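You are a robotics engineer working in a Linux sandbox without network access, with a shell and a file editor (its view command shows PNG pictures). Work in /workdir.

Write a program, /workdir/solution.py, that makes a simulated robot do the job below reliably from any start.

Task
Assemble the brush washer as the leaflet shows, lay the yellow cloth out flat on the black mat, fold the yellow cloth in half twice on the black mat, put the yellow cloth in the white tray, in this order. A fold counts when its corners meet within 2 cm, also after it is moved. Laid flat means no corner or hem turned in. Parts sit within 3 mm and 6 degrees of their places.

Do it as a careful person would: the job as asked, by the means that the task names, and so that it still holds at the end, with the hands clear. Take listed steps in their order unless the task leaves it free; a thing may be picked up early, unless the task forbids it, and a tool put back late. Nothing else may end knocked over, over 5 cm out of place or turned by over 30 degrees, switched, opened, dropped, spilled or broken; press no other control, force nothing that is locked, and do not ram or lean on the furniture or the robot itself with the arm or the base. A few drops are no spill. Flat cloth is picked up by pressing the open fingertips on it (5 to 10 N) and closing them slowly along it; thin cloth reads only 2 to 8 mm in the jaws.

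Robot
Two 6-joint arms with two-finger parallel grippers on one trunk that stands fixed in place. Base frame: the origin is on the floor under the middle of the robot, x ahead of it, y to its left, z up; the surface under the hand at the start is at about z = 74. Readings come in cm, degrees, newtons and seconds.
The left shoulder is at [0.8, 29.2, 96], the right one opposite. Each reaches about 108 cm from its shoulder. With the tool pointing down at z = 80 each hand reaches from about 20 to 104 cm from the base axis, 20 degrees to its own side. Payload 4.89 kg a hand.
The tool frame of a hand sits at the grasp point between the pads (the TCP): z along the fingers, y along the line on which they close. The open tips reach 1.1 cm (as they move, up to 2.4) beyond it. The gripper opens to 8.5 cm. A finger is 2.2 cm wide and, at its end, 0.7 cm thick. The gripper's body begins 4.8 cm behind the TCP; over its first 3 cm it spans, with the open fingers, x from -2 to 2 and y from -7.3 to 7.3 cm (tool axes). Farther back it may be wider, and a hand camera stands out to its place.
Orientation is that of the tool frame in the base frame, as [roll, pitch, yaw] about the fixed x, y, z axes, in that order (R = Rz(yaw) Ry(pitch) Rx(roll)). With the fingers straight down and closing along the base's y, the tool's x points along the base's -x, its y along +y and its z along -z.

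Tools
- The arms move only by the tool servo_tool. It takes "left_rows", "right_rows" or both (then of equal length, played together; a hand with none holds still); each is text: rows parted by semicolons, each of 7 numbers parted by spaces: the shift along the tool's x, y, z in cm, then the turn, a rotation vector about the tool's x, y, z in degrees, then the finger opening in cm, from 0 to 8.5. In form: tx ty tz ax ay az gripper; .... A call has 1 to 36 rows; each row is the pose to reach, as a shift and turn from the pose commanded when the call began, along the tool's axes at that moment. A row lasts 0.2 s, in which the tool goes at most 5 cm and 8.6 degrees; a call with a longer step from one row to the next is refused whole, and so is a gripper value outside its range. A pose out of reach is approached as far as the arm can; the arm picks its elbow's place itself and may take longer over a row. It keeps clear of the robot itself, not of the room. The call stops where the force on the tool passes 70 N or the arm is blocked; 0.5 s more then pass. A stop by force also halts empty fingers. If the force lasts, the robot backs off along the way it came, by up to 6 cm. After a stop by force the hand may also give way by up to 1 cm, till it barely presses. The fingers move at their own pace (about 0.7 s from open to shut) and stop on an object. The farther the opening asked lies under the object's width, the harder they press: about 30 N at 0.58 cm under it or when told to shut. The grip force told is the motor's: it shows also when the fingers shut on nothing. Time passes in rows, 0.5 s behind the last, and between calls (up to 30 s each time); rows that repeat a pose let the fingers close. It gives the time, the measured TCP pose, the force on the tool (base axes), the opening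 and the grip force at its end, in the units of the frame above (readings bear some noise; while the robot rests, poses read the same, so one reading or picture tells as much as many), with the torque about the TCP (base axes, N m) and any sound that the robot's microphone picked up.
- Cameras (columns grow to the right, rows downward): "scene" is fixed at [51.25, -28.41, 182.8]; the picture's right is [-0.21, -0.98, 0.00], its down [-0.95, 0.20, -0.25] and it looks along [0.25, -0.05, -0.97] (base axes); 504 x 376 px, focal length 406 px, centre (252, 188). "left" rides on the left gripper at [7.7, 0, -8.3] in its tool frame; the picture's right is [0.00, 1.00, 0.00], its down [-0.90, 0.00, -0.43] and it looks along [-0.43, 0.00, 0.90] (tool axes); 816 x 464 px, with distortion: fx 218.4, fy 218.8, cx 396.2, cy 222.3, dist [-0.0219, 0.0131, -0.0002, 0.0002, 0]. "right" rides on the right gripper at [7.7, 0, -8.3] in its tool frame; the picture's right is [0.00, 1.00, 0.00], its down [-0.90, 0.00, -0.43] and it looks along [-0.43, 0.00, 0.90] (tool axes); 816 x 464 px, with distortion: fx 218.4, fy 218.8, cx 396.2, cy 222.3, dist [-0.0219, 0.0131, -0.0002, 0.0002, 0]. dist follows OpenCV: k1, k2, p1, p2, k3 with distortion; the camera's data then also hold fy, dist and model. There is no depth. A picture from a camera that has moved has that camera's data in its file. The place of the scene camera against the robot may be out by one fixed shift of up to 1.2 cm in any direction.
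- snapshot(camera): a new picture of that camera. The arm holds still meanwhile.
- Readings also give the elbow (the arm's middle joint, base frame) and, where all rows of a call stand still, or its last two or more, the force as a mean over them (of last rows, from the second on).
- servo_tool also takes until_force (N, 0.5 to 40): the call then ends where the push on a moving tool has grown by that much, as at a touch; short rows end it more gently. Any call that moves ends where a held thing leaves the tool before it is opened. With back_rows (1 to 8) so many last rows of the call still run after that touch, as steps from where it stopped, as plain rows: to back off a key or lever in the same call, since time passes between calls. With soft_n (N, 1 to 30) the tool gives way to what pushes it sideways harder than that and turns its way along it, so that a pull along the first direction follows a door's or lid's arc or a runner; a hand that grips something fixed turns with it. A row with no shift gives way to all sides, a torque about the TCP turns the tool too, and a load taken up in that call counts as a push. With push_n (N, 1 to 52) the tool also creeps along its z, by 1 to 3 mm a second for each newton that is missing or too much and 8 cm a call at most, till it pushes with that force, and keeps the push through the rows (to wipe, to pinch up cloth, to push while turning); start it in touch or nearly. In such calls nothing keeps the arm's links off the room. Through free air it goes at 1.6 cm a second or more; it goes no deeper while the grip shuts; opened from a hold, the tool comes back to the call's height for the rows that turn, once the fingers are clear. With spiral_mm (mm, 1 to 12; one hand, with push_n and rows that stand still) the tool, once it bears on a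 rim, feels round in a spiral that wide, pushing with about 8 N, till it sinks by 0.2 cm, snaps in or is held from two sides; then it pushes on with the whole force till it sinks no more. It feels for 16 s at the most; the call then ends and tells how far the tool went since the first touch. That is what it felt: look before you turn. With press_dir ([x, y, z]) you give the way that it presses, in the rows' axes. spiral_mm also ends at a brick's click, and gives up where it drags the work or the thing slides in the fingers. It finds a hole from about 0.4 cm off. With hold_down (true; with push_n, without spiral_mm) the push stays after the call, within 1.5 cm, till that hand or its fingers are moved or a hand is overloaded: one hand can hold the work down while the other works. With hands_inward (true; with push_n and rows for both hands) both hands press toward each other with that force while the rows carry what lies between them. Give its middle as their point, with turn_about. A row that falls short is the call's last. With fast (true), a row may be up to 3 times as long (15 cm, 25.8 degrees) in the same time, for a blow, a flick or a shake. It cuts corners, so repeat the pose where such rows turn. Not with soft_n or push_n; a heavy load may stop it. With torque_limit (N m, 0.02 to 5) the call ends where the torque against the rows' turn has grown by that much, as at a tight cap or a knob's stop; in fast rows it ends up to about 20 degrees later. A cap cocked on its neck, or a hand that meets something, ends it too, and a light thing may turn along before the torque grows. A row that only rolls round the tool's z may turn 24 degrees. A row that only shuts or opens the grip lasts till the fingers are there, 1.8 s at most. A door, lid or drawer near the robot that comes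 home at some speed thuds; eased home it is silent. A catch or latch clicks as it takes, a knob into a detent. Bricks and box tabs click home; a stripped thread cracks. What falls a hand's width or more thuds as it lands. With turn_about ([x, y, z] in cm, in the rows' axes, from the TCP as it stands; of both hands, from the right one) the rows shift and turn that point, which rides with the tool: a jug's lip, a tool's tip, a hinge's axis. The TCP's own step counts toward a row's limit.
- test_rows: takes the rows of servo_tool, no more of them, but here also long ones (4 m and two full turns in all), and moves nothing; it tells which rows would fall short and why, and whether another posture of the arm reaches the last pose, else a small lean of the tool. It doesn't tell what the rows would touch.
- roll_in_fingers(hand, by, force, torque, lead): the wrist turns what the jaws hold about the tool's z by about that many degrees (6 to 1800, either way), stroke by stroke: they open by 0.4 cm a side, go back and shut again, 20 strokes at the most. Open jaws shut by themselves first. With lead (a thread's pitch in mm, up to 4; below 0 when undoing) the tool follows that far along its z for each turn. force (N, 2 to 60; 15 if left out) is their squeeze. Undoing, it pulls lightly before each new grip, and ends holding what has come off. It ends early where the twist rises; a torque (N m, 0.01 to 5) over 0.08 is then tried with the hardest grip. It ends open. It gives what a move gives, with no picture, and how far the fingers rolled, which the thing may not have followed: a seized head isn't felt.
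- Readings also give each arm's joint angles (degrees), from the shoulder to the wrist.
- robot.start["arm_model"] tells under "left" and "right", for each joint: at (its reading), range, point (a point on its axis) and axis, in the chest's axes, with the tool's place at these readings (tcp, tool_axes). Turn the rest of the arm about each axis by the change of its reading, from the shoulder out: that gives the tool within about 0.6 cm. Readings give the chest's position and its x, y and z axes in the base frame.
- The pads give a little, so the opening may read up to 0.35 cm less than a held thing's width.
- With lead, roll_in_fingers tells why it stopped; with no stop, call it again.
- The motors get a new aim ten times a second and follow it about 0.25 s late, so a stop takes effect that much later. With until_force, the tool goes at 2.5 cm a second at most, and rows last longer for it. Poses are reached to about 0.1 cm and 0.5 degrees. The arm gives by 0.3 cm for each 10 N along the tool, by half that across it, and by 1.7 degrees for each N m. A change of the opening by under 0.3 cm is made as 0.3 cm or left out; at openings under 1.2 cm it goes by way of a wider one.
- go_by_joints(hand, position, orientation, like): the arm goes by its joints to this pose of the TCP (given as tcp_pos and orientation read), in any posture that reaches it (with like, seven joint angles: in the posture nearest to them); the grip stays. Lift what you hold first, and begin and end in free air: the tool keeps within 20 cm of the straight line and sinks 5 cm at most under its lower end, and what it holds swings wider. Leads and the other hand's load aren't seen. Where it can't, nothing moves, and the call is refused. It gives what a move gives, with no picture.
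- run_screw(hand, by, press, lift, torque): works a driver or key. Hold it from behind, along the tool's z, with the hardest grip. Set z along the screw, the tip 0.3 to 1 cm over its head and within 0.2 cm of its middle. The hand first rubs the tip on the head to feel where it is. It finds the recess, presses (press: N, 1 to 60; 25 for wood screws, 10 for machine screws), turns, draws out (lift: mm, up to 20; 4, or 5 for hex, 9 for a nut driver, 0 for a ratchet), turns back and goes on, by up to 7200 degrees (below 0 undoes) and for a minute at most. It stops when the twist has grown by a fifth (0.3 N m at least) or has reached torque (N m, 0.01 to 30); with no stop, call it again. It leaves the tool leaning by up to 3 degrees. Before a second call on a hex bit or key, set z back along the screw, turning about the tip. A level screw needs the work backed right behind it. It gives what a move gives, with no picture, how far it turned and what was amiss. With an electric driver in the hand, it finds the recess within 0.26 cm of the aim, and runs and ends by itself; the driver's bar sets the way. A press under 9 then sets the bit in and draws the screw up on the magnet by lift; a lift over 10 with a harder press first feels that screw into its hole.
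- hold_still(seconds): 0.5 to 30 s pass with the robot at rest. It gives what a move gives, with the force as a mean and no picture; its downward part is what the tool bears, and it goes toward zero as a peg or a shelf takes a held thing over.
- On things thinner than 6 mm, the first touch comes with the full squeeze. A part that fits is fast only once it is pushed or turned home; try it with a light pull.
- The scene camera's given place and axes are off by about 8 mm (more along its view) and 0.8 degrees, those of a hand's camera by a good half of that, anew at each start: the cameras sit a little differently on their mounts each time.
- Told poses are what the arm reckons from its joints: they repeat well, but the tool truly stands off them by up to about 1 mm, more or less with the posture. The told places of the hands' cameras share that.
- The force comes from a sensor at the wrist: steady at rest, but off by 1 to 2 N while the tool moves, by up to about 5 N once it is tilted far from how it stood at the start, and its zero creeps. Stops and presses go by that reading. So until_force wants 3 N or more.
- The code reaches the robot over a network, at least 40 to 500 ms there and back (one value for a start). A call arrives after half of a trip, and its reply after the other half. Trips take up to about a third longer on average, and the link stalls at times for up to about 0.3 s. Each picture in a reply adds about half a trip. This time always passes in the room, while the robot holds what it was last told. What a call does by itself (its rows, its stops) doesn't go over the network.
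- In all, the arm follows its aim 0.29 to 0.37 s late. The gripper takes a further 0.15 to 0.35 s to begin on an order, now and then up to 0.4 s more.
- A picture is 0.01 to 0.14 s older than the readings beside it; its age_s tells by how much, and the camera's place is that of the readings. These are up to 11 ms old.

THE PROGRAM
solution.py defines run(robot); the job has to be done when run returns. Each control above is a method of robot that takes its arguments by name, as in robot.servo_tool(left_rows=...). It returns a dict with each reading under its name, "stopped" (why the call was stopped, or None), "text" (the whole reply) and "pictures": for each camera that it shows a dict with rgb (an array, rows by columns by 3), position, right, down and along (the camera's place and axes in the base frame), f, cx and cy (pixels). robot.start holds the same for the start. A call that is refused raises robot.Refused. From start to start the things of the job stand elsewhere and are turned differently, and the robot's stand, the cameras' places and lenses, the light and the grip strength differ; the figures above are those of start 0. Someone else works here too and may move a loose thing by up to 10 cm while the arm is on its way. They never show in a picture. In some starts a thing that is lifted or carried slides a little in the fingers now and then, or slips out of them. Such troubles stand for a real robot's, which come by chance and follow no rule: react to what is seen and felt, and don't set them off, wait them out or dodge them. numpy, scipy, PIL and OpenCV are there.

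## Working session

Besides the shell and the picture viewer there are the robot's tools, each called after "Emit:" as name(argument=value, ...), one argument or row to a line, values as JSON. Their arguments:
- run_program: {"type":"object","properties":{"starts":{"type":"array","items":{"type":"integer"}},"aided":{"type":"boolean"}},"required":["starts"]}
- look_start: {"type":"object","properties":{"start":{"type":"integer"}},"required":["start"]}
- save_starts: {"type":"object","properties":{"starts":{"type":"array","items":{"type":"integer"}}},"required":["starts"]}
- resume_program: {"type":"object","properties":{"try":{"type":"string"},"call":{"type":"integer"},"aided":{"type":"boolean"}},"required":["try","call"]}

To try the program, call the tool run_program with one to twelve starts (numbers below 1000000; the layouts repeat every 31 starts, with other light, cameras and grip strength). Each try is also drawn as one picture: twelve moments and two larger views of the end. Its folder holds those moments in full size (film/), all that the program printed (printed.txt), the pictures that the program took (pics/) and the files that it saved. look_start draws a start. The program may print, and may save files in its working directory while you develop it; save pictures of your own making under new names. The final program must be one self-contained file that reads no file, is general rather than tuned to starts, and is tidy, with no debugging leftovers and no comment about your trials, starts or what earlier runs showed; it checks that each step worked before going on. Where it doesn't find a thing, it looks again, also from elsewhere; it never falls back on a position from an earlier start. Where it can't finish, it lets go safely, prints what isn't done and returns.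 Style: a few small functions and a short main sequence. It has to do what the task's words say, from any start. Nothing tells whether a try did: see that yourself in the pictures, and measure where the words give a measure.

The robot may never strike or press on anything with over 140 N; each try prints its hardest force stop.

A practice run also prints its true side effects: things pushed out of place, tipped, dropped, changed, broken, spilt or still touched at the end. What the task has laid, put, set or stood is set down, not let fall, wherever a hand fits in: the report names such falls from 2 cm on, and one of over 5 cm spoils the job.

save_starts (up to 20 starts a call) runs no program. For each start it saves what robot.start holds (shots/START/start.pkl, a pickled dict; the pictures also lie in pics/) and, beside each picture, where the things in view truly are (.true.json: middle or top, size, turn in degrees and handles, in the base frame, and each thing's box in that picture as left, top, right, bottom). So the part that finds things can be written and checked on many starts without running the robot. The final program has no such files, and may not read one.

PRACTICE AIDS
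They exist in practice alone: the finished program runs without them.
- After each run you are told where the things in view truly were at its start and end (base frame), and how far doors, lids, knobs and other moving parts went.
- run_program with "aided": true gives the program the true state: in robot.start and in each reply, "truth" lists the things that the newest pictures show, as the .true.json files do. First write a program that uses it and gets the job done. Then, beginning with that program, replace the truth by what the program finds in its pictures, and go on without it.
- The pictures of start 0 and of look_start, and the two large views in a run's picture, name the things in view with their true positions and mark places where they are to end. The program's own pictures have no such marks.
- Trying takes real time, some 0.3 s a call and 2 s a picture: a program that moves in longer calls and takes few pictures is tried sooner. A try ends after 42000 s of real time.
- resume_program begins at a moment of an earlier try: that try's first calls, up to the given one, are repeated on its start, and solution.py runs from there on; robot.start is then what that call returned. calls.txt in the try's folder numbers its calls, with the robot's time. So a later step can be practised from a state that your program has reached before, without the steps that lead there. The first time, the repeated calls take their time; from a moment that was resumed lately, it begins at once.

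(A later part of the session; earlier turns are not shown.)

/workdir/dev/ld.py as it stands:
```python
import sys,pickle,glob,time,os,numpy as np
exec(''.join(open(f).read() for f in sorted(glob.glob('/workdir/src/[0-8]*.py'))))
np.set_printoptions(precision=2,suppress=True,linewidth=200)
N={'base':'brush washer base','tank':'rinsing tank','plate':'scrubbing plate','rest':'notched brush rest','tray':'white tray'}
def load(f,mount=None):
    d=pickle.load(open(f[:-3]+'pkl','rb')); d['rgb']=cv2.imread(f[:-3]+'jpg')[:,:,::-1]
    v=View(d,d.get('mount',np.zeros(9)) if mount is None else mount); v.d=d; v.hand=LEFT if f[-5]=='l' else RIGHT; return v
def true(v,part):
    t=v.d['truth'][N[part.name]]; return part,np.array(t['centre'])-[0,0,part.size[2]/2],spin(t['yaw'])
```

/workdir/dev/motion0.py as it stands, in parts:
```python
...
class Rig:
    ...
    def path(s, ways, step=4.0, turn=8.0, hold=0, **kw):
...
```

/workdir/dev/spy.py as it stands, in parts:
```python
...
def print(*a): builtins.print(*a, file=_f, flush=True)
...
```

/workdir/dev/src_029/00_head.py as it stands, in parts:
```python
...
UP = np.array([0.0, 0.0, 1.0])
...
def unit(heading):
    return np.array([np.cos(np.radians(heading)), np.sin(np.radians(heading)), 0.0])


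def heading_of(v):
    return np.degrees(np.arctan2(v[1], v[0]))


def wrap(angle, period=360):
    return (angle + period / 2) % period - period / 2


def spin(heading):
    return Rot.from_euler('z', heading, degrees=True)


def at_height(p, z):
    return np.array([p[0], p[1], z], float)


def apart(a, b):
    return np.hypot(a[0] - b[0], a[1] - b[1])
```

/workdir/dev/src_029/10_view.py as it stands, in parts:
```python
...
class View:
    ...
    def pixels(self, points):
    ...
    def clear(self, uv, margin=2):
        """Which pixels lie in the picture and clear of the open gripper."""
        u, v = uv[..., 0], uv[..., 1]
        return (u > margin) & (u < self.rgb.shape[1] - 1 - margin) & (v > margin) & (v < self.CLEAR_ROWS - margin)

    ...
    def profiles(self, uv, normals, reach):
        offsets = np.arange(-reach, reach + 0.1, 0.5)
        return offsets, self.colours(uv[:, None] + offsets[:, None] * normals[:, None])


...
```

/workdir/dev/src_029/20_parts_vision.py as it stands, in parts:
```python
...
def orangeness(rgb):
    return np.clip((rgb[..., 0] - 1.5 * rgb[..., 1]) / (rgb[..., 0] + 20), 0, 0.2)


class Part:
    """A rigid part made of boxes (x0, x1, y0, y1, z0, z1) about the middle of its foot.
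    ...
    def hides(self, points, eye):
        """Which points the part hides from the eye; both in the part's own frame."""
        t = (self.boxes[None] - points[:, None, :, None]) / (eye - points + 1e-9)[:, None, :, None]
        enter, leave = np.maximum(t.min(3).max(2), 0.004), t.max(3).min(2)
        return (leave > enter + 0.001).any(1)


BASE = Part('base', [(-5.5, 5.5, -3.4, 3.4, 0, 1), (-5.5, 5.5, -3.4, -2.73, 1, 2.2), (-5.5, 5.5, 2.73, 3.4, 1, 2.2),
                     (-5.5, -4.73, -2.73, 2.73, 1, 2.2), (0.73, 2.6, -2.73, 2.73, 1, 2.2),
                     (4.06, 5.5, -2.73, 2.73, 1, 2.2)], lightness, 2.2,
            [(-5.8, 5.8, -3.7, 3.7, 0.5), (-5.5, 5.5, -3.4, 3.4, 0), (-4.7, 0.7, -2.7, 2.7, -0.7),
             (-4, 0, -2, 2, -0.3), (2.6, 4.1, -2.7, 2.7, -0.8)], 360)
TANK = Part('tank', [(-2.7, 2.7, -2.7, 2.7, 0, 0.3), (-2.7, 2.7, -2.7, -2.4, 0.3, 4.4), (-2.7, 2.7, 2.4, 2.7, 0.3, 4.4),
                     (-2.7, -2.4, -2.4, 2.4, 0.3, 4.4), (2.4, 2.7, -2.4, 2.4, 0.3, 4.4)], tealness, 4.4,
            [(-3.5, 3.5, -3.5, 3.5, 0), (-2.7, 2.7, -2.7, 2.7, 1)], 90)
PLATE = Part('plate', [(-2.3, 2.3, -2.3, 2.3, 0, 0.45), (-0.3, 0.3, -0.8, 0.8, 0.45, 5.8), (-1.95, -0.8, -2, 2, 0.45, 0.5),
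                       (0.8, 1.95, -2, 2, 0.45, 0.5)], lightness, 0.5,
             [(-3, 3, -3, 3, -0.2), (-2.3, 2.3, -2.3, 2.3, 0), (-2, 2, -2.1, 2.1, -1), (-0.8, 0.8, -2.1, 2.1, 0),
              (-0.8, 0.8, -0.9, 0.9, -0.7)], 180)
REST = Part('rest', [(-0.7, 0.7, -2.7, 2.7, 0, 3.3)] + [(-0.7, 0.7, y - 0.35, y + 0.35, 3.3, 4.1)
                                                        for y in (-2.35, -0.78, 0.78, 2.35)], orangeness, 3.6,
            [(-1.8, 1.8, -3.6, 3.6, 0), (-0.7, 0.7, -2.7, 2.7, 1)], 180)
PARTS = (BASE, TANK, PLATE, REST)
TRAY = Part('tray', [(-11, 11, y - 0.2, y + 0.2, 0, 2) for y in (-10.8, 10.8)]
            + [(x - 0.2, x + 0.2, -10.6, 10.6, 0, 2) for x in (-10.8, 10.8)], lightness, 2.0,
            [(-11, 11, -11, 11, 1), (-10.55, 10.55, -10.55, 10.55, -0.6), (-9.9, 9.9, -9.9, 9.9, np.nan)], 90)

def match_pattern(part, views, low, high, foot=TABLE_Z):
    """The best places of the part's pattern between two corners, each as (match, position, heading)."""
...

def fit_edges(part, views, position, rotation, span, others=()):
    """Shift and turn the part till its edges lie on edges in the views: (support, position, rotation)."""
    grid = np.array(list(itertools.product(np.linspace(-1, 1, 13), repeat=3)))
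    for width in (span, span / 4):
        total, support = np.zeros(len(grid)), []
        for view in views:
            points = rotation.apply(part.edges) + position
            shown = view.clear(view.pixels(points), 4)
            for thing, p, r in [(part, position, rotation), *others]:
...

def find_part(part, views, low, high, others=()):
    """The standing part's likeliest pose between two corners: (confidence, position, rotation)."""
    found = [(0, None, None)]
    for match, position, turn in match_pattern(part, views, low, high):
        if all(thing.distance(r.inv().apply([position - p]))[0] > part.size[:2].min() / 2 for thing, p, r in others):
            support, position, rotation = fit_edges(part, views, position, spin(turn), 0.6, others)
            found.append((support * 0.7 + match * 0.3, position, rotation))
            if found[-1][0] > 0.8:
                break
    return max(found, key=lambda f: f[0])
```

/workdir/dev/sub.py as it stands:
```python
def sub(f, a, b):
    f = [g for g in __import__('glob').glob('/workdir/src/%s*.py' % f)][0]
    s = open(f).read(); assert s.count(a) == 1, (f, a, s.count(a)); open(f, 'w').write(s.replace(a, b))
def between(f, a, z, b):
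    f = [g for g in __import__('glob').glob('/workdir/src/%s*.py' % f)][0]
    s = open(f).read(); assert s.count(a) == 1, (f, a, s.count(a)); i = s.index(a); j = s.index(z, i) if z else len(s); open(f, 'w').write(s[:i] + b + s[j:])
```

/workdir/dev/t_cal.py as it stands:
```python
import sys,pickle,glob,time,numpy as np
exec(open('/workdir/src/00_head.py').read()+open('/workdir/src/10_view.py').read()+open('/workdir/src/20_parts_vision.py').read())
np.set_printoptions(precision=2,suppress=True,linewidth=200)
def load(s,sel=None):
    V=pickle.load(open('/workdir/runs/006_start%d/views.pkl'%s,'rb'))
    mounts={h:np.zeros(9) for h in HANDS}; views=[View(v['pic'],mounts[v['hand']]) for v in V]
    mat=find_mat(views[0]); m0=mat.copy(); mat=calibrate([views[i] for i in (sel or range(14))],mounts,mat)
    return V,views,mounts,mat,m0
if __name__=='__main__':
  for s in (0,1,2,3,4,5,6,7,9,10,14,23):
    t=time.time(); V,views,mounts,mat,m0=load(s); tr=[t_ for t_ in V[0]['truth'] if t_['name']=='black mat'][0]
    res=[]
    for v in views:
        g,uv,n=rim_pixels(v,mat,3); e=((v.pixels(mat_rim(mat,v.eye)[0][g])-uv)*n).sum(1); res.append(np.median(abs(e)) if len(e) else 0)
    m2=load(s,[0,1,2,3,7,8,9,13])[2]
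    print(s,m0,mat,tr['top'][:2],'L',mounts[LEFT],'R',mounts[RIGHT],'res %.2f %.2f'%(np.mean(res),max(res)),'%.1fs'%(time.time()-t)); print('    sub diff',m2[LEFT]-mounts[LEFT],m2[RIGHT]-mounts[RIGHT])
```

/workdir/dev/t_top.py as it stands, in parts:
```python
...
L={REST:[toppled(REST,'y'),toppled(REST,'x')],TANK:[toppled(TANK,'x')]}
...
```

View /workdir/viz/a.png

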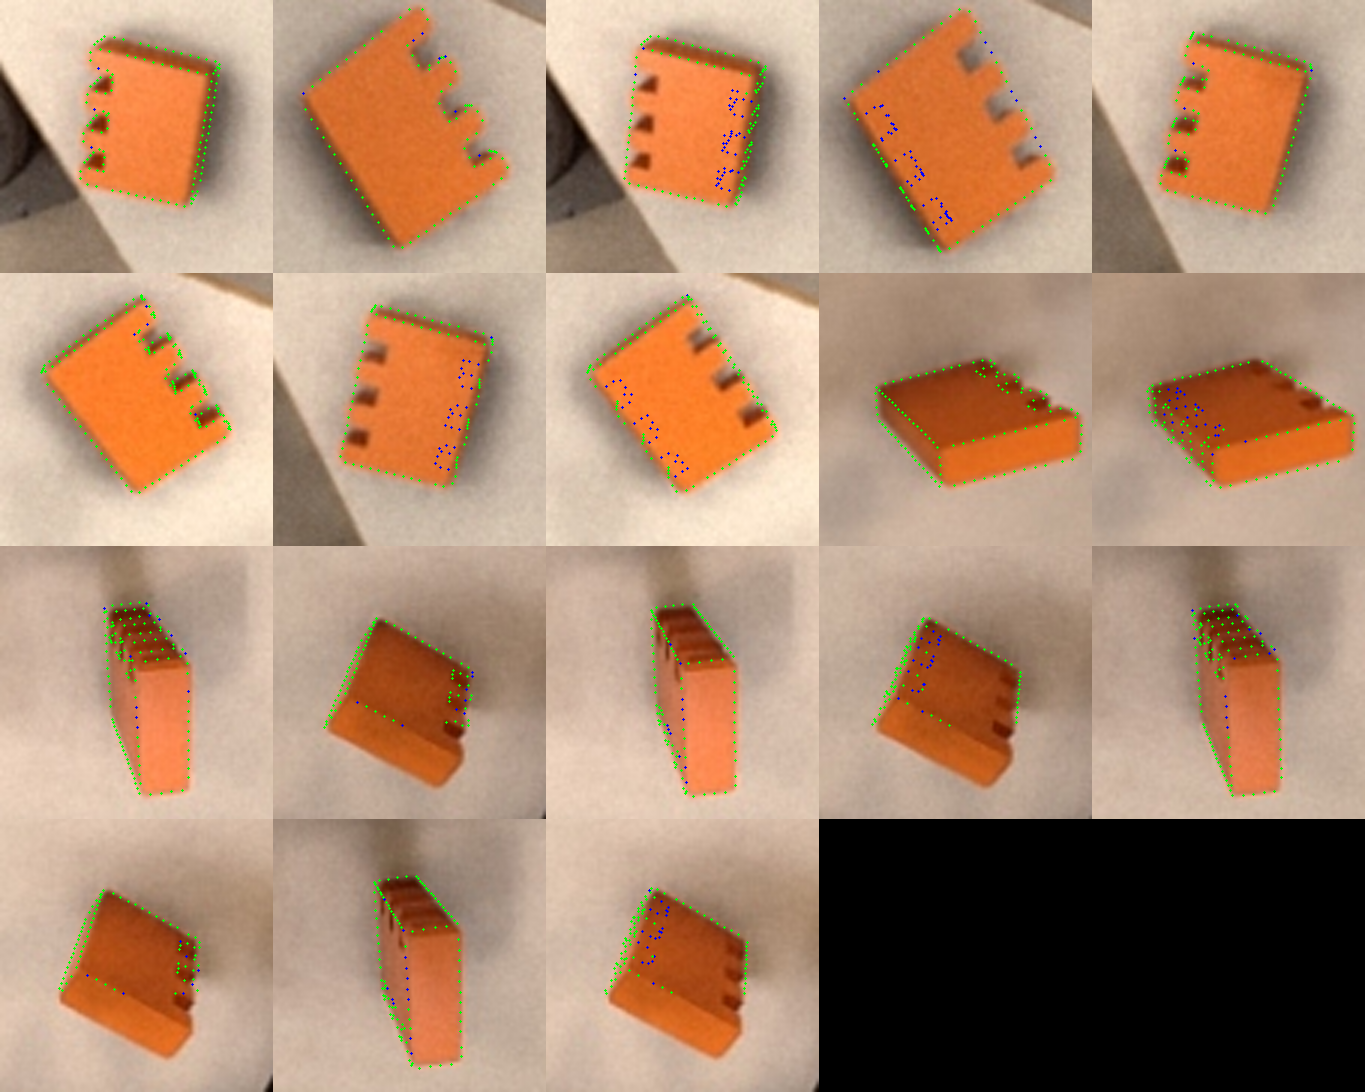

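```bash
cd /workdir && cp -r src dev/src_030a && cat dev/sub.py && python3 - <<'E'
exec(open('dev/sub.py').read())
between('20','def fit_edges','def find_part','''def edge_steps(part, view, position, rotation, others):
    """The part's edge points that show, their pixels and normals, and how the colour steps across each."""
    points = rotation.apply(part.edges) + position
    shown = view.clear(view.pixels(points), 4)
    for thing, p, r in [(part, position, rotation), *others]:
        shown &= ~thing.hides(r.inv().apply(points - p), r.inv().apply(view.eye - p))
    if shown.sum() < 8:
        return None
    uv, normals = view.normals(points[shown], rotation.apply(part.along[shown]))
    rgb = cv2.GaussianBlur(np.log(view.profiles(uv, normals, 20)[1] + 15), (1, 3), 0)
    step = np.linalg.norm(rgb[:, 3:] - rgb[:, :-3], axis=2)
    return points[shown], uv, normals, np.sqrt(step / (step + 0.5)).astype(np.float32)


def fit_edges(part, views, position, rotation, span, others=()):
    """Shift and turn the part till its edges lie on edges in the views: (support, contrast, position, rotation)."""
    grid = np.array(list(itertools.product(np.linspace(-1, 1, 13), repeat=3)))
    for width in (span, span / 4):
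        total, support = np.zeros(len(grid)), []
        for view in views:
            if steps := edge_steps(part, view, position, rotation, others):
                points, uv, normals, strength = steps
                moves = [unit(0), unit(90), np.cross(UP, points - position) / 3]
                slope = np.array([((view.pixels(points + width * m) - uv) * normals).sum(1) for m in moves])
                columns = (2 * grid @ slope + (strength.shape[1] - 1) / 2).astype(np.float32)
                rows = np.broadcast_to(np.arange(len(uv), dtype=np.float32), columns.shape).copy()
                total += cv2.remap(strength, columns, rows, cv2.INTER_CUBIC, borderMode=cv2.BORDER_REPLICATE).sum(1)
                middle = strength.shape[1] // 2
                support += list(strength[:, middle - 1:middle + 1].mean(1) > np.median(strength, axis=1) * 1.3)
        if not support:
            return 0, 0, position, rotation
        change = grid[total.argmax()] * width
        position, rotation = position + at_height(change, 0), spin(np.degrees(change[2] / 3)) * rotation
    return np.mean(support), total.max() / len(support), position, rotation


''')
E
cat > dev/t_top3.py <<'E'
exec(open('/workdir/dev/t_top.py').read().split('def fp')[0])
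from multiprocessing import Pool
def fp(part, views, low, high, others=()):
    found = [(0, None, None,0,0)]
    for match, position, turn in match_pattern(part, views, low, high)[:2]:
      for t in ((0,180) if part.symmetry==360 else (0,)):
        support, c, p, rotation = fit_edges(part, views, position, spin(turn+t), 0.8, others)
        support, c, p, rotation = fit_edges(part, views, p, rotation, 0.3, others)
        found.append((c, p, rotation, support, match))
    return sorted(found, key=lambda f: -f[0])
def job(a):
    fs,part=a; part={'r':REST,'t':TANK}[part]; V=[load(f) for f in fs]; t=V[-1].d['truth'].get(N[part.name])
    if not t or t['foot_top_z'][0]>74.3: return
    seen=[int(v.clear(v.pixels(np.array(t['centre'])))) for v in V]
    if not any(seen): return
    s='%s %s seen%s z%.1f'%(fs[0][5:-12],part.name,''.join(map(str,seen)),t['centre'][2]-74); place=np.array(t['centre'])
    for q in [part]+[l[0] for l in L[part]]:
        F=fp(q,V,place[:2]-12,place[:2]+12); f=F[0]
        s+=' | none' if f[1] is None else ' | c%.2f (s%.2f m%.2f; %.2f) %.1f %4.0f'%(f[0],f[3],f[4],F[1][0],apart(f[1],t['centre']),wrap(heading_of(f[2].apply(unit(0)))-t['yaw'],q.symmetry))
    return s
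J=[]
for d in sorted(glob.glob('runs/023_start*')):
    fs=sorted(glob.glob(d+'/0*.jpg'))
    J+=[(fs[4:8],'r'),(fs[4:8],'t'),(fs[3:5],'r'),(fs[6:8],'r'),(fs[6:8],'t')]
for d,ks in (('023_start4',(32,34,39)),('023_start14',(28,32,43,48,53,57))):
    for k in ks: J.append(([glob.glob('runs/%s/%03d*.jpg'%(d,i))[0] for i in (k,k+1)],'r'))
cv2.setNumThreads(1)
with Pool(4) as p:
    for s in p.map(job,J):
        if s: print(s)
E
nproc; time python3 dev/t_top3.py
```

```text
def sub(f, a, b):
    f = [g for g in __import__('glob').glob('/workdir/src/%s*.py' % f)][0]
    s = open(f).read(); assert s.count(a) == 1, (f, a, s.count(a)); open(f, 'w').write(s.replace(a, b))
def between(f, a, z, b):
    f = [g for g in __import__('glob').glob('/workdir/src/%s*.py' % f)][0]
    s = open(f).read(); assert s.count(a) == 1, (f, a, s.count(a)); i = s.index(a); j = s.index(z, i) if z else len(s); open(f, 'w').write(s[:i] + b + s[j:])
2
023_start10/004 rest seen0111 z2.0 | c0.56 (s0.61 m0.82; 0.37) 0.4    1 | c0.41 (s0.45 m0.64; 0.38) 1.0 -178 | c0.54 (s0.62 m0.61; 0.53) 0.7 -178
023_start10/004 tank seen1111 z2.2 | c0.52 (s0.61 m0.88; 0.00) 0.0    0 | c0.46 (s0.51 m0.83; 0.45) 0.4   90
023_start10/006 rest seen11 z2.0 | c0.58 (s0.69 m0.85; 0.37) 0.4    1 | c0.33 (s0.28 m0.45; 0.30) 1.4  -31 | c0.57 (s0.73 m0.75; 0.57) 0.5 -180
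023_start10/006 tank seen11 z2.2 | c0.52 (s0.69 m0.79; 0.00) 0.4    1 | c0.45 (s0.58 m0.75; 0.42) 1.4   -0
023_start13/004 rest seen1111 z2.0 | c0.52 (s0.52 m0.74; 0.00) 0.4    0 | c0.37 (s0.32 m0.62; 0.36) 1.2   -1 | c0.49 (s0.48 m0.55; 0.47) 1.0  179
023_start13/004 tank seen1111 z2.2 | c0.46 (s0.55 m0.79; 0.30) 0.8   -1 | c0.43 (s0.48 m0.79; 0.40) 1.4    2
023_start13/003 rest seen01 z2.0 | c0.74 (s0.84 m0.80; 0.66) 0.4   -1 | c0.47 (s0.50 m0.36; 0.38) 2.0 -176 | c0.77 (s0.96 m0.74; 0.68) 1.0  179
023_start13/006 rest seen11 z2.0 | c0.49 (s0.56 m0.73; 0.00) 0.7    4 | c0.41 (s0.40 m0.70; 0.38) 0.9 -161 | c0.44 (s0.45 m0.53; 0.42) 0.7   -2
023_start13/006 tank seen11 z2.2 | c0.51 (s0.67 m0.84; 0.32) 1.2   -0 | c0.45 (s0.49 m0.83; 0.41) 1.4    4
023_start14/004 rest seen1111 z2.0 | c0.46 (s0.47 m0.63; 0.32) 0.7   -7 | c0.41 (s0.43 m0.61; 0.39) 0.9   24 | c0.47 (s0.51 m0.61; 0.46) 0.3   -3
023_start14/004 tank seen1111 z2.2 | c0.50 (s0.62 m0.85; 0.00) 0.2    1 | c0.51 (s0.68 m0.81; 0.49) 0.4  180
023_start14/003 rest seen01 z2.0 | c0.44 (s0.44 m0.78; 0.00) 2.5   -6 | c0.42 (s0.47 m0.41; 0.40) 1.9 -128 | c0.41 (s0.42 m0.82; 0.37) 5.2   -2
023_start14/006 rest seen11 z2.0 | c0.52 (s0.57 m0.59; 0.32) 0.6    2 | c0.43 (s0.54 m0.71; 0.38) 1.8  179 | c0.44 (s0.45 m0.58; 0.43) 1.1    6
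023_start14/006 tank seen11 z2.2 | c0.54 (s0.66 m0.74; 0.41) 1.0   -1 | c0.57 (s0.82 m0.77; 0.54) 0.5  178
023_start2/004 rest seen1111 z2.0 | c0.57 (s0.58 m0.67; 0.34) 0.6   -2 | c0.43 (s0.46 m0.76; 0.41) 1.2   -2 | c0.44 (s0.45 m0.55; 0.42) 1.2   24
023_start2/004 tank seen1011 z2.2 | c0.58 (s0.84 m0.75; 0.38) 0.3   -1 | c0.43 (s0.55 m0.72; 0.42) 0.7   94
023_start2/003 rest seen11 z2.0 | c0.57 (s0.57 m0.73; 0.34) 0.6   -1 | c0.44 (s0.49 m0.62; 0.42) 0.5  -15 | c0.49 (s0.46 m0.65; 0.47) 0.4    2
023_start2/006 rest seen11 z2.0 | c0.56 (s0.56 m0.69; 0.46) 0.6   -2 | c0.45 (s0.47 m0.58; 0.43) 9.4   33 | c0.50 (s0.56 m0.56; 0.46) 9.1   19
023_start2/006 tank seen11 z2.2 | c0.61 (s0.91 m0.79; 0.38) 0.3   -1 | c0.47 (s0.69 m0.74; 0.46) 0.7   97
023_start20/004 rest seen1111 z2.0 | c0.57 (s0.64 m0.80; 0.24) 0.9   -1 | c0.40 (s0.43 m0.66; 0.39) 1.5 -169 | c0.46 (s0.43 m0.58; 0.43) 0.6   16
023_start20/004 tank seen1111 z2.2 | c0.57 (s0.71 m0.73; 0.00) 0.8   -0 | c0.46 (s0.48 m0.71; 0.44) 1.2  -89
023_start20/003 rest seen01 z2.0 | c0.51 (s0.66 m0.81; 0.00) 1.4   -8 | c0.40 (s0.32 m0.49; 0.39) 0.4 -161 | c0.45 (s0.60 m0.84; 0.44) 4.5  -14
023_start20/006 rest seen11 z2.0 | c0.60 (s0.76 m0.79; 0.37) 0.9   -1 | c0.42 (s0.55 m0.74; 0.40) 1.7 -167 | c0.43 (s0.47 m0.58; 0.43) 0.3    8
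023_start20/006 tank seen11 z2.2 | c0.68 (s0.90 m0.82; 0.00) 0.8    0 | c0.51 (s0.56 m0.75; 0.50) 1.5    0
023_start21/004 rest seen0111 z2.0 | c0.50 (s0.49 m0.79; 0.44) 0.8    1 | c0.34 (s0.29 m0.57; 0.32) 0.9  -23 | c0.37 (s0.28 m0.63; 0.35) 16.6   53
023_start21/004 tank seen0111 z2.2 | c0.49 (s0.61 m0.85; 0.00) 0.5    0 | c0.48 (s0.68 m0.76; 0.48) 0.3   -3
023_start21/003 rest seen10 z2.0 | c0.68 (s0.85 m0.51; 0.36) 0.5    0 | c0.53 (s0.62 m0.82; 0.45) 0.9   -1 | c0.35 (s0.35 m0.52; 0.29) 1.8  -60
023_start21/006 rest seen11 z2.0 | c0.52 (s0.60 m0.79; 0.44) 0.7    1 | c0.42 (s0.44 m0.53; 0.39) 11.6   29 | c0.37 (s0.28 m0.63; 0.35) 16.6   53
023_start21/006 tank seen11 z2.2 | c0.49 (s0.67 m0.87; 0.00) 0.5    1 | c0.47 (s0.66 m0.77; 0.45) 0.3   -4
023_start24/004 rest seen1111 z2.0 | c0.52 (s0.57 m0.64; 0.23) 0.4    1 | c0.37 (s0.37 m0.63; 0.37) 0.3  173 | c0.45 (s0.48 m0.64; 0.45) 0.5  177
023_start24/004 tank seen1111 z2.2 | c0.55 (s0.74 m0.84; 0.00) 0.7   -0 | c0.46 (s0.49 m0.79; 0.45) 0.5 -179
023_start24/003 rest seen11 z2.0 | c0.50 (s0.54 m0.71; 0.00) 0.7    1 | c0.35 (s0.36 m0.66; 0.35) 0.6  165 | c0.44 (s0.45 m0.65; 0.40) 0.8    3
023_start24/006 rest seen11 z2.0 | c0.61 (s0.71 m0.76; 0.27) 0.3    0 | c0.35 (s0.41 m0.60; 0.35) 0.8  165 | c0.49 (s0.56 m0.71; 0.41) 0.4  173
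023_start24/006 tank seen11 z2.2 | c0.66 (s0.92 m0.83; 0.00) 0.2    0 | c0.55 (s0.71 m0.82; 0.54) 0.6    0
023_start25/004 rest seen0111 z2.0 | c0.59 (s0.67 m0.81; 0.32) 0.8   -1 | c0.38 (s0.32 m0.55; 0.35) 1.3 -149 | c0.50 (s0.56 m0.69; 0.48) 0.2   -1
023_start25/004 tank seen1100 z2.2 | c0.56 (s0.66 m0.78; 0.53) 0.2    1 | c0.51 (s0.66 m0.68; 0.48) 0.8  -91
023_start25/003 rest seen10 z2.0 | c0.47 (s0.52 m0.50; 0.30) 1.8  -46 | c0.48 (s0.65 m0.65; 0.47) 12.3  113 | c0.42 (s0.47 m0.56; 0.38) 1.8  -46
023_start25/006 rest seen11 z2.0 | c0.61 (s0.69 m0.76; 0.40) 0.8   -1 | c0.44 (s0.46 m0.53; 0.40) 9.0  -55 | c0.48 (s0.44 m0.68; 0.47) 0.2  176
023_start3/004 rest seen1111 z2.0 | c0.54 (s0.61 m0.69; 0.36) 0.4    1 | c0.39 (s0.46 m0.76; 0.37) 1.0  180 | c0.35 (s0.57 m0.53; 0.34) 3.9 -106
023_start3/004 tank seen0111 z2.2 | c0.52 (s0.63 m0.82; 0.00) 0.3   -1 | c0.48 (s0.57 m0.70; 0.47) 0.4    4
023_start3/003 rest seen11 z2.0 | c0.52 (s0.63 m0.79; 0.45) 0.4    1 | c0.45 (s0.50 m0.39; 0.37) 11.3  141 | c0.43 (s0.47 m0.59; 0.40) 1.1    2
023_start3/006 rest seen11 z2.0 | c0.39 (s0.39 m0.54; 0.36) 1.6   56 | c0.45 (s0.55 m0.71; 0.42) 0.9  -82 | c0.48 (s0.57 m0.57; 0.45) 13.2  -96
023_start3/006 tank seen11 z2.2 | c0.58 (s0.81 m0.86; 0.00) 0.3    0 | c0.51 (s0.62 m0.78; 0.49) 0.2  -93
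023_start30/004 rest seen1111 z2.0 | c0.49 (s0.47 m0.67; 0.36) 0.3   -0 | c0.39 (s0.41 m0.67; 0.39) 1.2 -180 | c0.46 (s0.42 m0.62; 0.44) 0.6  179
023_start30/004 tank seen0011 z2.2 | c0.53 (s0.76 m0.79; 0.29) 0.6   -1 | c0.41 (s0.55 m0.82; 0.40) 1.5  -85
023_start30/003 rest seen01 z2.0 | c0.46 (s0.51 m0.50; 0.30) 2.3   75 | c0.60 (s0.70 m0.77; 0.47) 2.0    1 | c0.41 (s0.67 m0.57; 0.37) 2.9   89
023_start30/006 rest seen11 z2.0 | c0.63 (s0.62 m0.61; 0.00) 0.3   -0 | c0.36 (s0.37 m0.57; 0.35) 0.8  168 | c0.58 (s0.77 m0.56; 0.53) 1.0   -1
023_start30/006 tank seen11 z2.2 | c0.55 (s0.76 m0.80; 0.29) 0.6   -1 | c0.43 (s0.49 m0.82; 0.40) 2.3   89
023_start4/004 rest seen1111 z2.0 | c0.52 (s0.51 m0.62; 0.26) 0.8   -0 | c0.42 (s0.39 m0.76; 0.41) 1.6   10 | c0.48 (s0.46 m0.53; 0.47) 0.3 -179
023_start4/004 tank seen1111 z2.2 | c0.53 (s0.63 m0.84; 0.00) 0.4   -5 | c0.47 (s0.52 m0.77; 0.44) 1.1  -93
023_start4/003 rest seen11 z2.0 | c0.56 (s0.62 m0.37; 0.52) 16.1  -59 | c0.49 (s0.61 m0.76; 0.45) 1.2   -3 | c0.59 (s0.65 m0.33; 0.53) 15.8  121
023_start4/006 rest seen11 z2.0 | c0.59 (s0.59 m0.76; 0.48) 0.7   -2 | c0.49 (s0.37 m0.40; 0.45) 10.6  -43 | c0.50 (s0.52 m0.64; 0.49) 0.7  178
023_start4/006 tank seen11 z2.2 | c0.60 (s0.79 m0.83; 0.00) 0.6   -1 | c0.49 (s0.62 m0.81; 0.49) 0.9 -180
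023_start6/004 rest seen1111 z2.0 | c0.48 (s0.46 m0.68; 0.29) 0.7    2 | c0.41 (s0.46 m0.74; 0.39) 0.6   -1 | c0.33 (s0.39 m0.53; 0.33) 10.8   55
023_start6/004 tank seen1100 z2.3 | c0.57 (s0.77 m0.84; 0.00) 0.1    0 | c0.56 (s0.75 m0.77; 0.54) 0.3    0
023_start6/003 rest seen01 z2.0 | c0.40 (s0.52 m0.52; 0.32) 2.7   79 | c0.61 (s0.71 m0.77; 0.47) 1.9   -2 | c0.42 (s0.56 m0.58; 0.39) 3.6  -89
023_start6/006 rest seen11 z2.0 | c0.57 (s0.56 m0.71; 0.33) 0.6    2 | c0.40 (s0.42 m0.60; 0.40) 0.5 -145 | c0.36 (s0.46 m0.55; 0.32) 10.6   55
023_start4/032 rest seen11 z0.7 | c0.40 (s0.58 m0.49; 0.37) 1.4   -3 | c0.61 (s0.89 m0.89; 0.51) 0.1   -1 | c0.43 (s0.51 m0.58; 0.43) 1.2   85
023_start4/034 rest seen10 z0.7 | c0.46 (s0.68 m0.52; 0.37) 1.4   -0 | c0.59 (s0.92 m0.86; 0.50) 0.1   -1 | c0.52 (s0.79 m0.59; 0.49) 1.5   -9
023_start4/039 rest seen11 z0.7 | c0.36 (s0.38 m0.48; 0.32) 0.2  -31 | c0.63 (s0.88 m0.91; 0.53) 0.1   -1 | c0.45 (s0.55 m0.60; 0.44) 0.5   87
023_start14/028 rest seen10 z2.7 | c0.52 (s0.39 m0.58; 0.47) 9.7  -77 | c0.37 (s0.51 m0.68; 0.36) 1.1  -10 | c0.65 (s0.93 m0.70; 0.59) 0.2    1
023_start14/032 rest seen10 z2.7 | c0.42 (s0.41 m0.53; 0.37) 0.7  -38 | c0.48 (s0.67 m0.72; 0.45) 1.8  120 | c0.66 (s1.00 m0.59; 0.58) 0.2   -1
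023_start14/043 rest seen11 z2.7 | c0.48 (s0.45 m0.56; 0.44) 8.6  -76 | c0.44 (s0.40 m0.52; 0.37) 12.1   95 | c0.63 (s0.87 m0.67; 0.59) 0.1    3
023_start14/048 rest seen11 z2.7 | c0.54 (s0.54 m0.61; 0.44) 15.0  -74 | c0.46 (s0.43 m0.53; 0.44) 12.3  100 | c0.62 (s0.86 m0.68; 0.58) 0.1    3
023_start14/053 rest seen01 z2.7 | c0.43 (s0.41 m0.56; 0.40) 8.4  -75 | c0.47 (s0.56 m0.81; 0.45) 2.0  -91 | c0.69 (s0.87 m0.62; 0.68) 0.1    0
023_start14/057 rest seen10 z2.7 | c0.45 (s0.48 m0.53; 0.34) 0.9  -45 | c0.47 (s0.47 m0.69; 0.47) 12.2  -80 | c0.65 (s0.99 m0.60; 0.57) 0.2   -1
real	1m39.056s
user	3m2.940s
sys	0m2.828s
```

```bash
cd /workdir && python3 - <<'E'
s=open('dev/t_top3.py').read()
s=s.replace("V=[load(f) for f in fs];","V=[load(f,load(sorted(glob.glob(os.path.dirname(f)+'/*_%s.jpg'%f[-5]))[-1]).mount) for f in fs];")
s=s.replace("J+=[(fs[4:8],'r'),(fs[4:8],'t'),(fs[3:5],'r'),(fs[6:8],'r'),(fs[6:8],'t')]","J+=[(fs[4:8],'r'),(fs[3:5],'r'),(fs[6:8],'r'),(fs[6:8],'t')]").replace("for d,ks in (('023_start4',(32,34,39)),('023_start14',(28,32,43,48,53,57))):","for d,ks in ():").replace('Pool(4)','Pool(2)')
open('dev/t_top3.py','w').write(s)
E
time python3 dev/t_top3.py | cut -c10-; grep -n 'fit_edges' src/*.py dev/mock*.py
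```

```text
10/004 rest seen0111 z2.0 | c0.65 (s0.77 m0.84; 0.38) 0.1    0 | c0.40 (s0.45 m0.62; 0.40) 0.8 -166 | c0.59 (s0.78 m0.71; 0.58) 0.5 -179
10/006 rest seen11 z2.0 | c0.65 (s0.81 m0.90; 0.38) 0.1    0 | c0.35 (s0.35 m0.43; 0.31) 0.7   -2 | c0.60 (s0.80 m0.81; 0.58) 0.6 -179
10/006 tank seen11 z2.2 | c0.67 (s0.91 m0.82; 0.00) 0.1   -0 | c0.52 (s0.74 m0.81; 0.52) 0.7   -1
13/004 rest seen1111 z2.0 | c0.64 (s0.69 m0.86; 0.00) 0.1   -0 | c0.37 (s0.31 m0.62; 0.36) 0.5  159 | c0.53 (s0.56 m0.50; 0.51) 0.7  180
13/003 rest seen01 z2.0 | c0.74 (s0.80 m0.79; 0.66) 0.1   -0 | c0.47 (s0.49 m0.36; 0.41) 2.3 -175 | c0.76 (s1.00 m0.74; 0.64) 0.7  179
13/006 rest seen11 z2.0 | c0.59 (s0.69 m0.78; 0.00) 0.1   -1 | c0.42 (s0.48 m0.69; 0.41) 1.0   12 | c0.48 (s0.55 m0.62; 0.44) 0.8 -173
13/006 tank seen11 z2.2 | c0.66 (s0.90 m0.80; 0.31) 0.1   -0 | c0.55 (s0.67 m0.78; 0.52) 0.5  180
14/004 rest seen1111 z2.0 | c0.61 (s0.73 m0.67; 0.32) 0.2    0 | c0.41 (s0.45 m0.65; 0.41) 0.8 -162 | c0.50 (s0.60 m0.74; 0.41) 0.7   15
14/003 rest seen01 z2.0 | c0.48 (s0.44 m0.82; 0.00) 1.6   -5 | c0.36 (s0.34 m0.43; 0.35) 2.4   49 | c0.42 (s0.44 m0.82; 0.41) 4.7  175
14/006 rest seen11 z2.0 | c0.59 (s0.70 m0.64; 0.32) 0.2    0 | c0.41 (s0.46 m0.74; 0.40) 1.6 -177 | c0.44 (s0.44 m0.73; 0.40) 0.6    7
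14/006 tank seen11 z2.2 | c0.72 (s0.96 m0.79; 0.00) 0.2   -0 | c0.50 (s0.62 m0.79; 0.50) 0.6   89
2/004 rest seen1111 z2.0 | c0.60 (s0.70 m0.67; 0.38) 0.0   -0 | c0.43 (s0.45 m0.78; 0.41) 0.2   -5 | c0.43 (s0.42 m0.54; 0.41) 1.2   27
2/003 rest seen11 z2.0 | c0.63 (s0.70 m0.77; 0.36) 0.1    1 | c0.43 (s0.51 m0.61; 0.43) 0.1  -19 | c0.49 (s0.49 m0.62; 0.45) 0.5   -1
2/006 rest seen11 z2.0 | c0.58 (s0.64 m0.72; 0.44) 0.1   -1 | c0.44 (s0.46 m0.63; 0.42) 0.4   30 | c0.49 (s0.54 m0.56; 0.47) 8.7   19
2/006 tank seen11 z2.2 | c0.62 (s0.89 m0.80; 0.57) 0.4   -0 | c0.47 (s0.66 m0.76; 0.46) 0.5   94
20/004 rest seen1111 z2.0 | c0.62 (s0.77 m0.82; 0.25) 0.1   -0 | c0.42 (s0.50 m0.65; 0.42) 1.1 -171 | c0.46 (s0.42 m0.56; 0.43) 0.8    5
20/003 rest seen01 z2.0 | c0.49 (s0.61 m0.79; 0.00) 1.4   -9 | c0.37 (s0.41 m0.47; 0.37) 0.7   22 | c0.44 (s0.50 m0.84; 0.37) 4.4  -13
20/006 rest seen11 z2.0 | c0.60 (s0.78 m0.79; 0.25) 0.1   -1 | c0.42 (s0.51 m0.75; 0.38) 1.3 -167 | c0.43 (s0.46 m0.58; 0.43) 0.9  179
20/006 tank seen11 z2.2 | c0.70 (s0.92 m0.82; 0.00) 0.1   -0 | c0.52 (s0.56 m0.75; 0.50) 1.0   -0
21/004 rest seen0111 z2.0 | c0.64 (s0.75 m0.82; 0.24) 0.0    0 | c0.39 (s0.47 m0.35; 0.38) 13.1  119 | c0.34 (s0.39 m0.61; 0.32) 16.3 -153
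21/003 rest seen10 z2.0 | c0.66 (s0.82 m0.53; 0.33) 0.1    0 | c0.56 (s0.67 m0.84; 0.53) 0.7    1 | c0.37 (s0.35 m0.50; 0.29) 1.3  -54
21/006 rest seen11 z2.0 | c0.60 (s0.67 m0.81; 0.46) 0.0    1 | c0.50 (s0.56 m0.40; 0.41) 13.2  120 | c0.45 (s0.42 m0.67; 0.42) 0.6    4
21/006 tank seen11 z2.2 | c0.61 (s0.89 m0.92; 0.00) 0.1    0 | c0.51 (s0.65 m0.82; 0.48) 0.4  -90
24/004 rest seen1111 z2.0 | c0.63 (s0.74 m0.80; 0.30) 0.1    0 | c0.35 (s0.36 m0.69; 0.33) 0.2  176 | c0.48 (s0.53 m0.51; 0.45) 0.7  170
24/003 rest seen11 z2.0 | c0.59 (s0.74 m0.74; 0.00) 0.1    0 | c0.36 (s0.43 m0.64; 0.35) 0.9  -17 | c0.42 (s0.46 m0.73; 0.40) 0.7  -28
24/006 rest seen11 z2.0 | c0.65 (s0.77 m0.76; 0.28) 0.0    0 | c0.41 (s0.46 m0.60; 0.40) 1.4   -1 | c0.50 (s0.56 m0.74; 0.44) 0.5  178
24/006 tank seen11 z2.2 | c0.71 (s0.92 m0.85; 0.00) 0.1    0 | c0.56 (s0.74 m0.85; 0.54) 0.3   -0
25/004 rest seen0111 z2.0 | c0.62 (s0.72 m0.81; 0.31) 0.1   -1 | c0.38 (s0.31 m0.54; 0.35) 0.6 -148 | c0.51 (s0.54 m0.65; 0.48) 0.5    0
25/003 rest seen10 z2.0 | c0.57 (s0.62 m0.50; 0.29) 0.0   -1 | c0.48 (s0.62 m0.66; 0.44) 11.4  113 | c0.42 (s0.46 m0.56; 0.41) 2.3  -46
25/006 rest seen11 z2.0 | c0.62 (s0.74 m0.78; 0.40) 0.1   -1 | c0.44 (s0.42 m0.52; 0.43) 8.8  125 | c0.48 (s0.46 m0.67; 0.46) 0.6    2
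3/004 rest seen1111 z2.0 | c0.63 (s0.73 m0.68; 0.40) 0.1   -0 | c0.41 (s0.48 m0.77; 0.36) 1.4 -179 | c0.46 (s0.42 m0.56; 0.45) 0.8  180
3/003 rest seen11 z2.0 | c0.67 (s0.82 m0.89; 0.43) 0.2    0 | c0.33 (s0.30 m0.53; 0.30) 0.6  -38 | c0.51 (s0.63 m0.72; 0.51) 0.7  178
3/006 rest seen11 z2.0 | c0.41 (s0.40 m0.54; 0.36) 1.3   47 | c0.45 (s0.51 m0.71; 0.44) 0.9  -82 | c0.36 (s0.39 m0.57; 0.35) 1.7  168
3/006 tank seen11 z2.2 | c0.60 (s0.88 m0.88; 0.00) 0.1    0 | c0.51 (s0.65 m0.79; 0.48) 0.4  -89
30/004 rest seen1111 z2.0 | c0.65 (s0.72 m0.66; 0.35) 0.1    1 | c0.43 (s0.52 m0.74; 0.41) 1.4   -2 | c0.36 (s0.41 m0.58; 0.36) 1.5   -2
30/003 rest seen01 z2.0 | c0.66 (s0.81 m0.51; 0.35) 0.1    2 | c0.54 (s0.58 m0.81; 0.44) 0.5   -0 | c0.39 (s0.48 m0.57; 0.39) 3.4  -90
30/006 rest seen11 z2.0 | c0.69 (s0.70 m0.67; 0.57) 0.1    1 | c0.40 (s0.47 m0.57; 0.38) 1.5   -1 | c0.62 (s0.84 m0.57; 0.58) 0.6   -1
30/006 tank seen11 z2.2 | c0.68 (s0.95 m0.78; 0.28) 0.2   -0 | c0.49 (s0.60 m0.75; 0.48) 0.9   91
4/004 rest seen1111 z2.0 | c0.63 (s0.73 m0.66; 0.27) 0.0   -1 | c0.46 (s0.51 m0.77; 0.43) 1.4    1 | c0.40 (s0.37 m0.46; 0.38) 6.0 -135
4/003 rest seen11 z2.0 | c0.62 (s0.68 m0.58; 0.45) 0.2   -0 | c0.50 (s0.64 m0.71; 0.48) 0.7   -2 | c0.50 (s0.55 m0.60; 0.50) 1.1  177
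4/006 rest seen11 z2.0 | c0.62 (s0.64 m0.77; 0.50) 0.0   -1 | c0.53 (s0.46 m0.44; 0.51) 11.3  -45 | c0.54 (s0.61 m0.61; 0.51) 0.7  180
4/006 tank seen11 z2.2 | c0.61 (s0.78 m0.84; 0.00) 0.0   -1 | c0.49 (s0.61 m0.82; 0.49) 0.3 -180
6/004 rest seen1111 z2.0 | c0.63 (s0.73 m0.68; 0.31) 0.1    1 | c0.44 (s0.50 m0.78; 0.40) 1.6   -1 | c0.41 (s0.43 m0.57; 0.38) 0.9   15
6/003 rest seen01 z2.0 | c0.45 (s0.53 m0.51; 0.35) 2.9   78 | c0.51 (s0.60 m0.76; 0.47) 0.3   -5 | c0.42 (s0.55 m0.57; 0.35) 3.6  -90
6/006 rest seen11 z2.0 | c0.64 (s0.67 m0.74; 0.00) 0.1    1 | c0.38 (s0.43 m0.59; 0.38) 1.1  170 | c0.51 (s0.59 m0.53; 0.48) 0.6    3
src/20_parts_vision.py:111:def fit_edges(part, views, position, rotation, span, others=()):
src/20_parts_vision.py:138:            support, position, rotation = fit_edges(part, views, position, spin(turn), 0.6, others)
src/30_assembly.py:65:        support, position, rotation = fit_edges(thing[0], views, *thing[1:], span, self.besides(thing[0]))
src/30_assembly.py:230:            _, position, rotation = fit_edges(TANK, views, position, spin(turn), 0.6)
dev/mock2.py:39:    S.find_part=fp; S.fit_edges=lambda part,views,p,r,*a,**k:(0.9,p,r); return m
real	0m45.819s
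user	1m27.997s
sys	0m1.185s
```

```bash
cd /workdir && python3 - <<'E'
exec(open('dev/sub.py').read())
sub('20','''PARTS = (BASE, TANK, PLATE, REST)
''','''PARTS = (BASE, TANK, PLATE, REST)
POSTURES = {part: [part.turned(np.multiply(axis, 90)) for axis in axes]
            for part, axes in ((TANK, ((0, 0, 0), (1, 0, 0))), (REST, ((0, 0, 0), (1, 0, 0), (0, 1, 0))))}
''')
sub('20','''        return (leave > enter + 0.001).any(1)
''','''        return (leave > enter + 0.001).any(1)

    def turned(self, rotvec):
        """The part of one colour laid on another side: as a part of its own, and its pose in that part's frame."""
        turn = Rot.from_rotvec(rotvec, degrees=True)
        boxes = np.sort(turn.as_matrix().round() @ self.boxes, 2)
        low, high = boxes.min((0, 2)), boxes.max((0, 2))
        foot, (x, y, z) = -at_height((low + high) / 2, low[2]), (high - low) / (2, 2, 1)
        pattern = [(-x - 1, x + 1, -y - 1, y + 1, 0), (-x, x, -y, y, 1)]
        return Part(self.name, boxes + foot[:, None], self.shade, z, pattern, 180), foot, turn
''')
sub('20','support, position, rotation = fit_edges(part, views, position, spin(turn), 0.6, others)','support, _, position, rotation = fit_edges(part, views, position, spin(turn), 0.6, others)')
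sub('20','''    return max(found, key=lambda f: f[0])
''','''    return max(found, key=lambda f: f[0])


def find_posture(part, views, low, high, others):
    """As find_part, but the part may have toppled: of all its postures, the one whose edges stand out most."""
    found = [(0, 0, None, None)]
    for shape, foot, turn in POSTURES[part]:
        for (match, position, heading), flip in itertools.product(match_pattern(shape, views, low, high)[:2], (0, 180)):
            rotation = spin(heading + flip)
            for span in (0.8, 0.3):
                support, contrast, position, rotation = fit_edges(shape, views, position, rotation, span, others)
            found.append((contrast, support * 0.7 + match * 0.3, position + rotation.apply(foot), rotation * turn))
    return max(found, key=lambda f: f[0])[1:]
''')
sub('30','support, position, rotation = fit_edges(thing[0]','support, _, position, rotation = fit_edges(thing[0]')
sub('30','_, position, rotation = fit_edges(TANK, views, position, spin(turn), 0.6)','position, rotation = fit_edges(TANK, views, position, spin(turn), 0.6)[2:]')
E
cat dev/data6.py; cat > /tmp/col.py <<'E'
exec(open('/workdir/dev/ld.py').read())
for d in sorted(glob.glob('/workdir/runs/023_start*')):
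    fs=sorted(glob.glob(d+'/0*.jpg'))[3:11]; R=[];C=[]
    for f in fs:
        v=load(f); t=v.d['truth'].get(N['rest']); 
        if not t: continue
        o=orangeness(v.rgb); c=v.pixels(np.array(t['centre'])); yy,xx=np.mgrid[:464,:816]; near=np.hypot(xx-c[0],yy-c[1])<45
        m=cv2.erode((o>.08).astype(np.uint8),np.ones((3,3)))>0
        R+=list(v.rgb[m&near]); C+=list(v.rgb[m&~near&(yy<258)])
    R,C=np.array(R),np.array(C).reshape(-1,3); f=lambda a:np.percentile(a,(5,50,95)).round() if len(a) else None
    print(d[-8:],'rest R',f(R[:,0]),'d',f(R[:,0]-1.5*R[:,1]),'| other',len(C),f(C[:,0]),'d',f(C[:,0]-1.5*C[:,1]))
E
python3 /tmp/col.py
```

```text
exec(open('/workdir/dev/t_cal.py').read().split("if __name__")[0])
import os
def data(s):
    f='/tmp/cal%d.pkl'%s
    V=pickle.load(open('/workdir/runs/006_start%d/views.pkl'%s,'rb'))
    if not os.path.exists(f): r=load(s); pickle.dump((r[2],r[3]),open(f,'wb'))
    mounts,mat=pickle.load(open(f,'rb'))
    return V,[View(v['pic'],mounts[v['hand']]) for v in V],mat
ALL=(0,1,2,3,4,5,6,7,9,10,14,23)
_start10 rest R [100. 146. 220.] d [28. 47. 59.] | other 51254 [ 16.  53. 159.] d [ 4. 14. 52.]
_start13 rest R [ 95. 160. 220.] d [28. 46. 64.] | other 50721 [ 15.  59. 121.] d [ 4. 14. 42.]
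_start14 rest R [112. 154. 211.] d [34. 51. 68.] | other 63306 [ 16.  49. 158.] d [ 4. 16. 54.]
3_start2 rest R [113. 159. 242.] d [24. 44. 64.] | other 55294 [ 17.  34. 154.] d [ 4.  9. 52.]
_start20 rest R [118. 166. 219.] d [38. 50. 68.] | other 66065 [ 18.  54. 151.] d [ 4. 14. 55.]
_start21 rest R [100. 143. 213.] d [28. 50. 64.] | other 108515 [ 14.  20. 108.] d [ 4.  7. 40.]
_start24 rest R [124. 173. 250.] d [30. 52. 74.] | other 97613 [ 17.  33. 122.] d [ 4.  8. 48.]
_start25 rest R [ 95. 140. 224.] d [36. 50. 65.] | other 88783 [ 14.  25. 126.] d [ 4.  8. 48.]
3_start3 rest R [110. 152. 227.] d [26. 42. 61.] | other 74591 [ 14.  43. 147.] d [ 4. 12. 48.]
_start30 rest R [121. 171. 238.] d [40. 56. 71.] | other 70523 [ 17.  51. 144.] d [ 4. 14. 52.]
3_start4 rest R [104. 146. 222.] d [29. 47. 64.] | other 43442 [ 15.  58. 151.] d [ 4. 13. 50.]
3_start6 rest R [128. 167. 230.] d [40. 50. 64.] | other 71626 [ 16.  59. 155.] d [ 4. 14. 50.]
```

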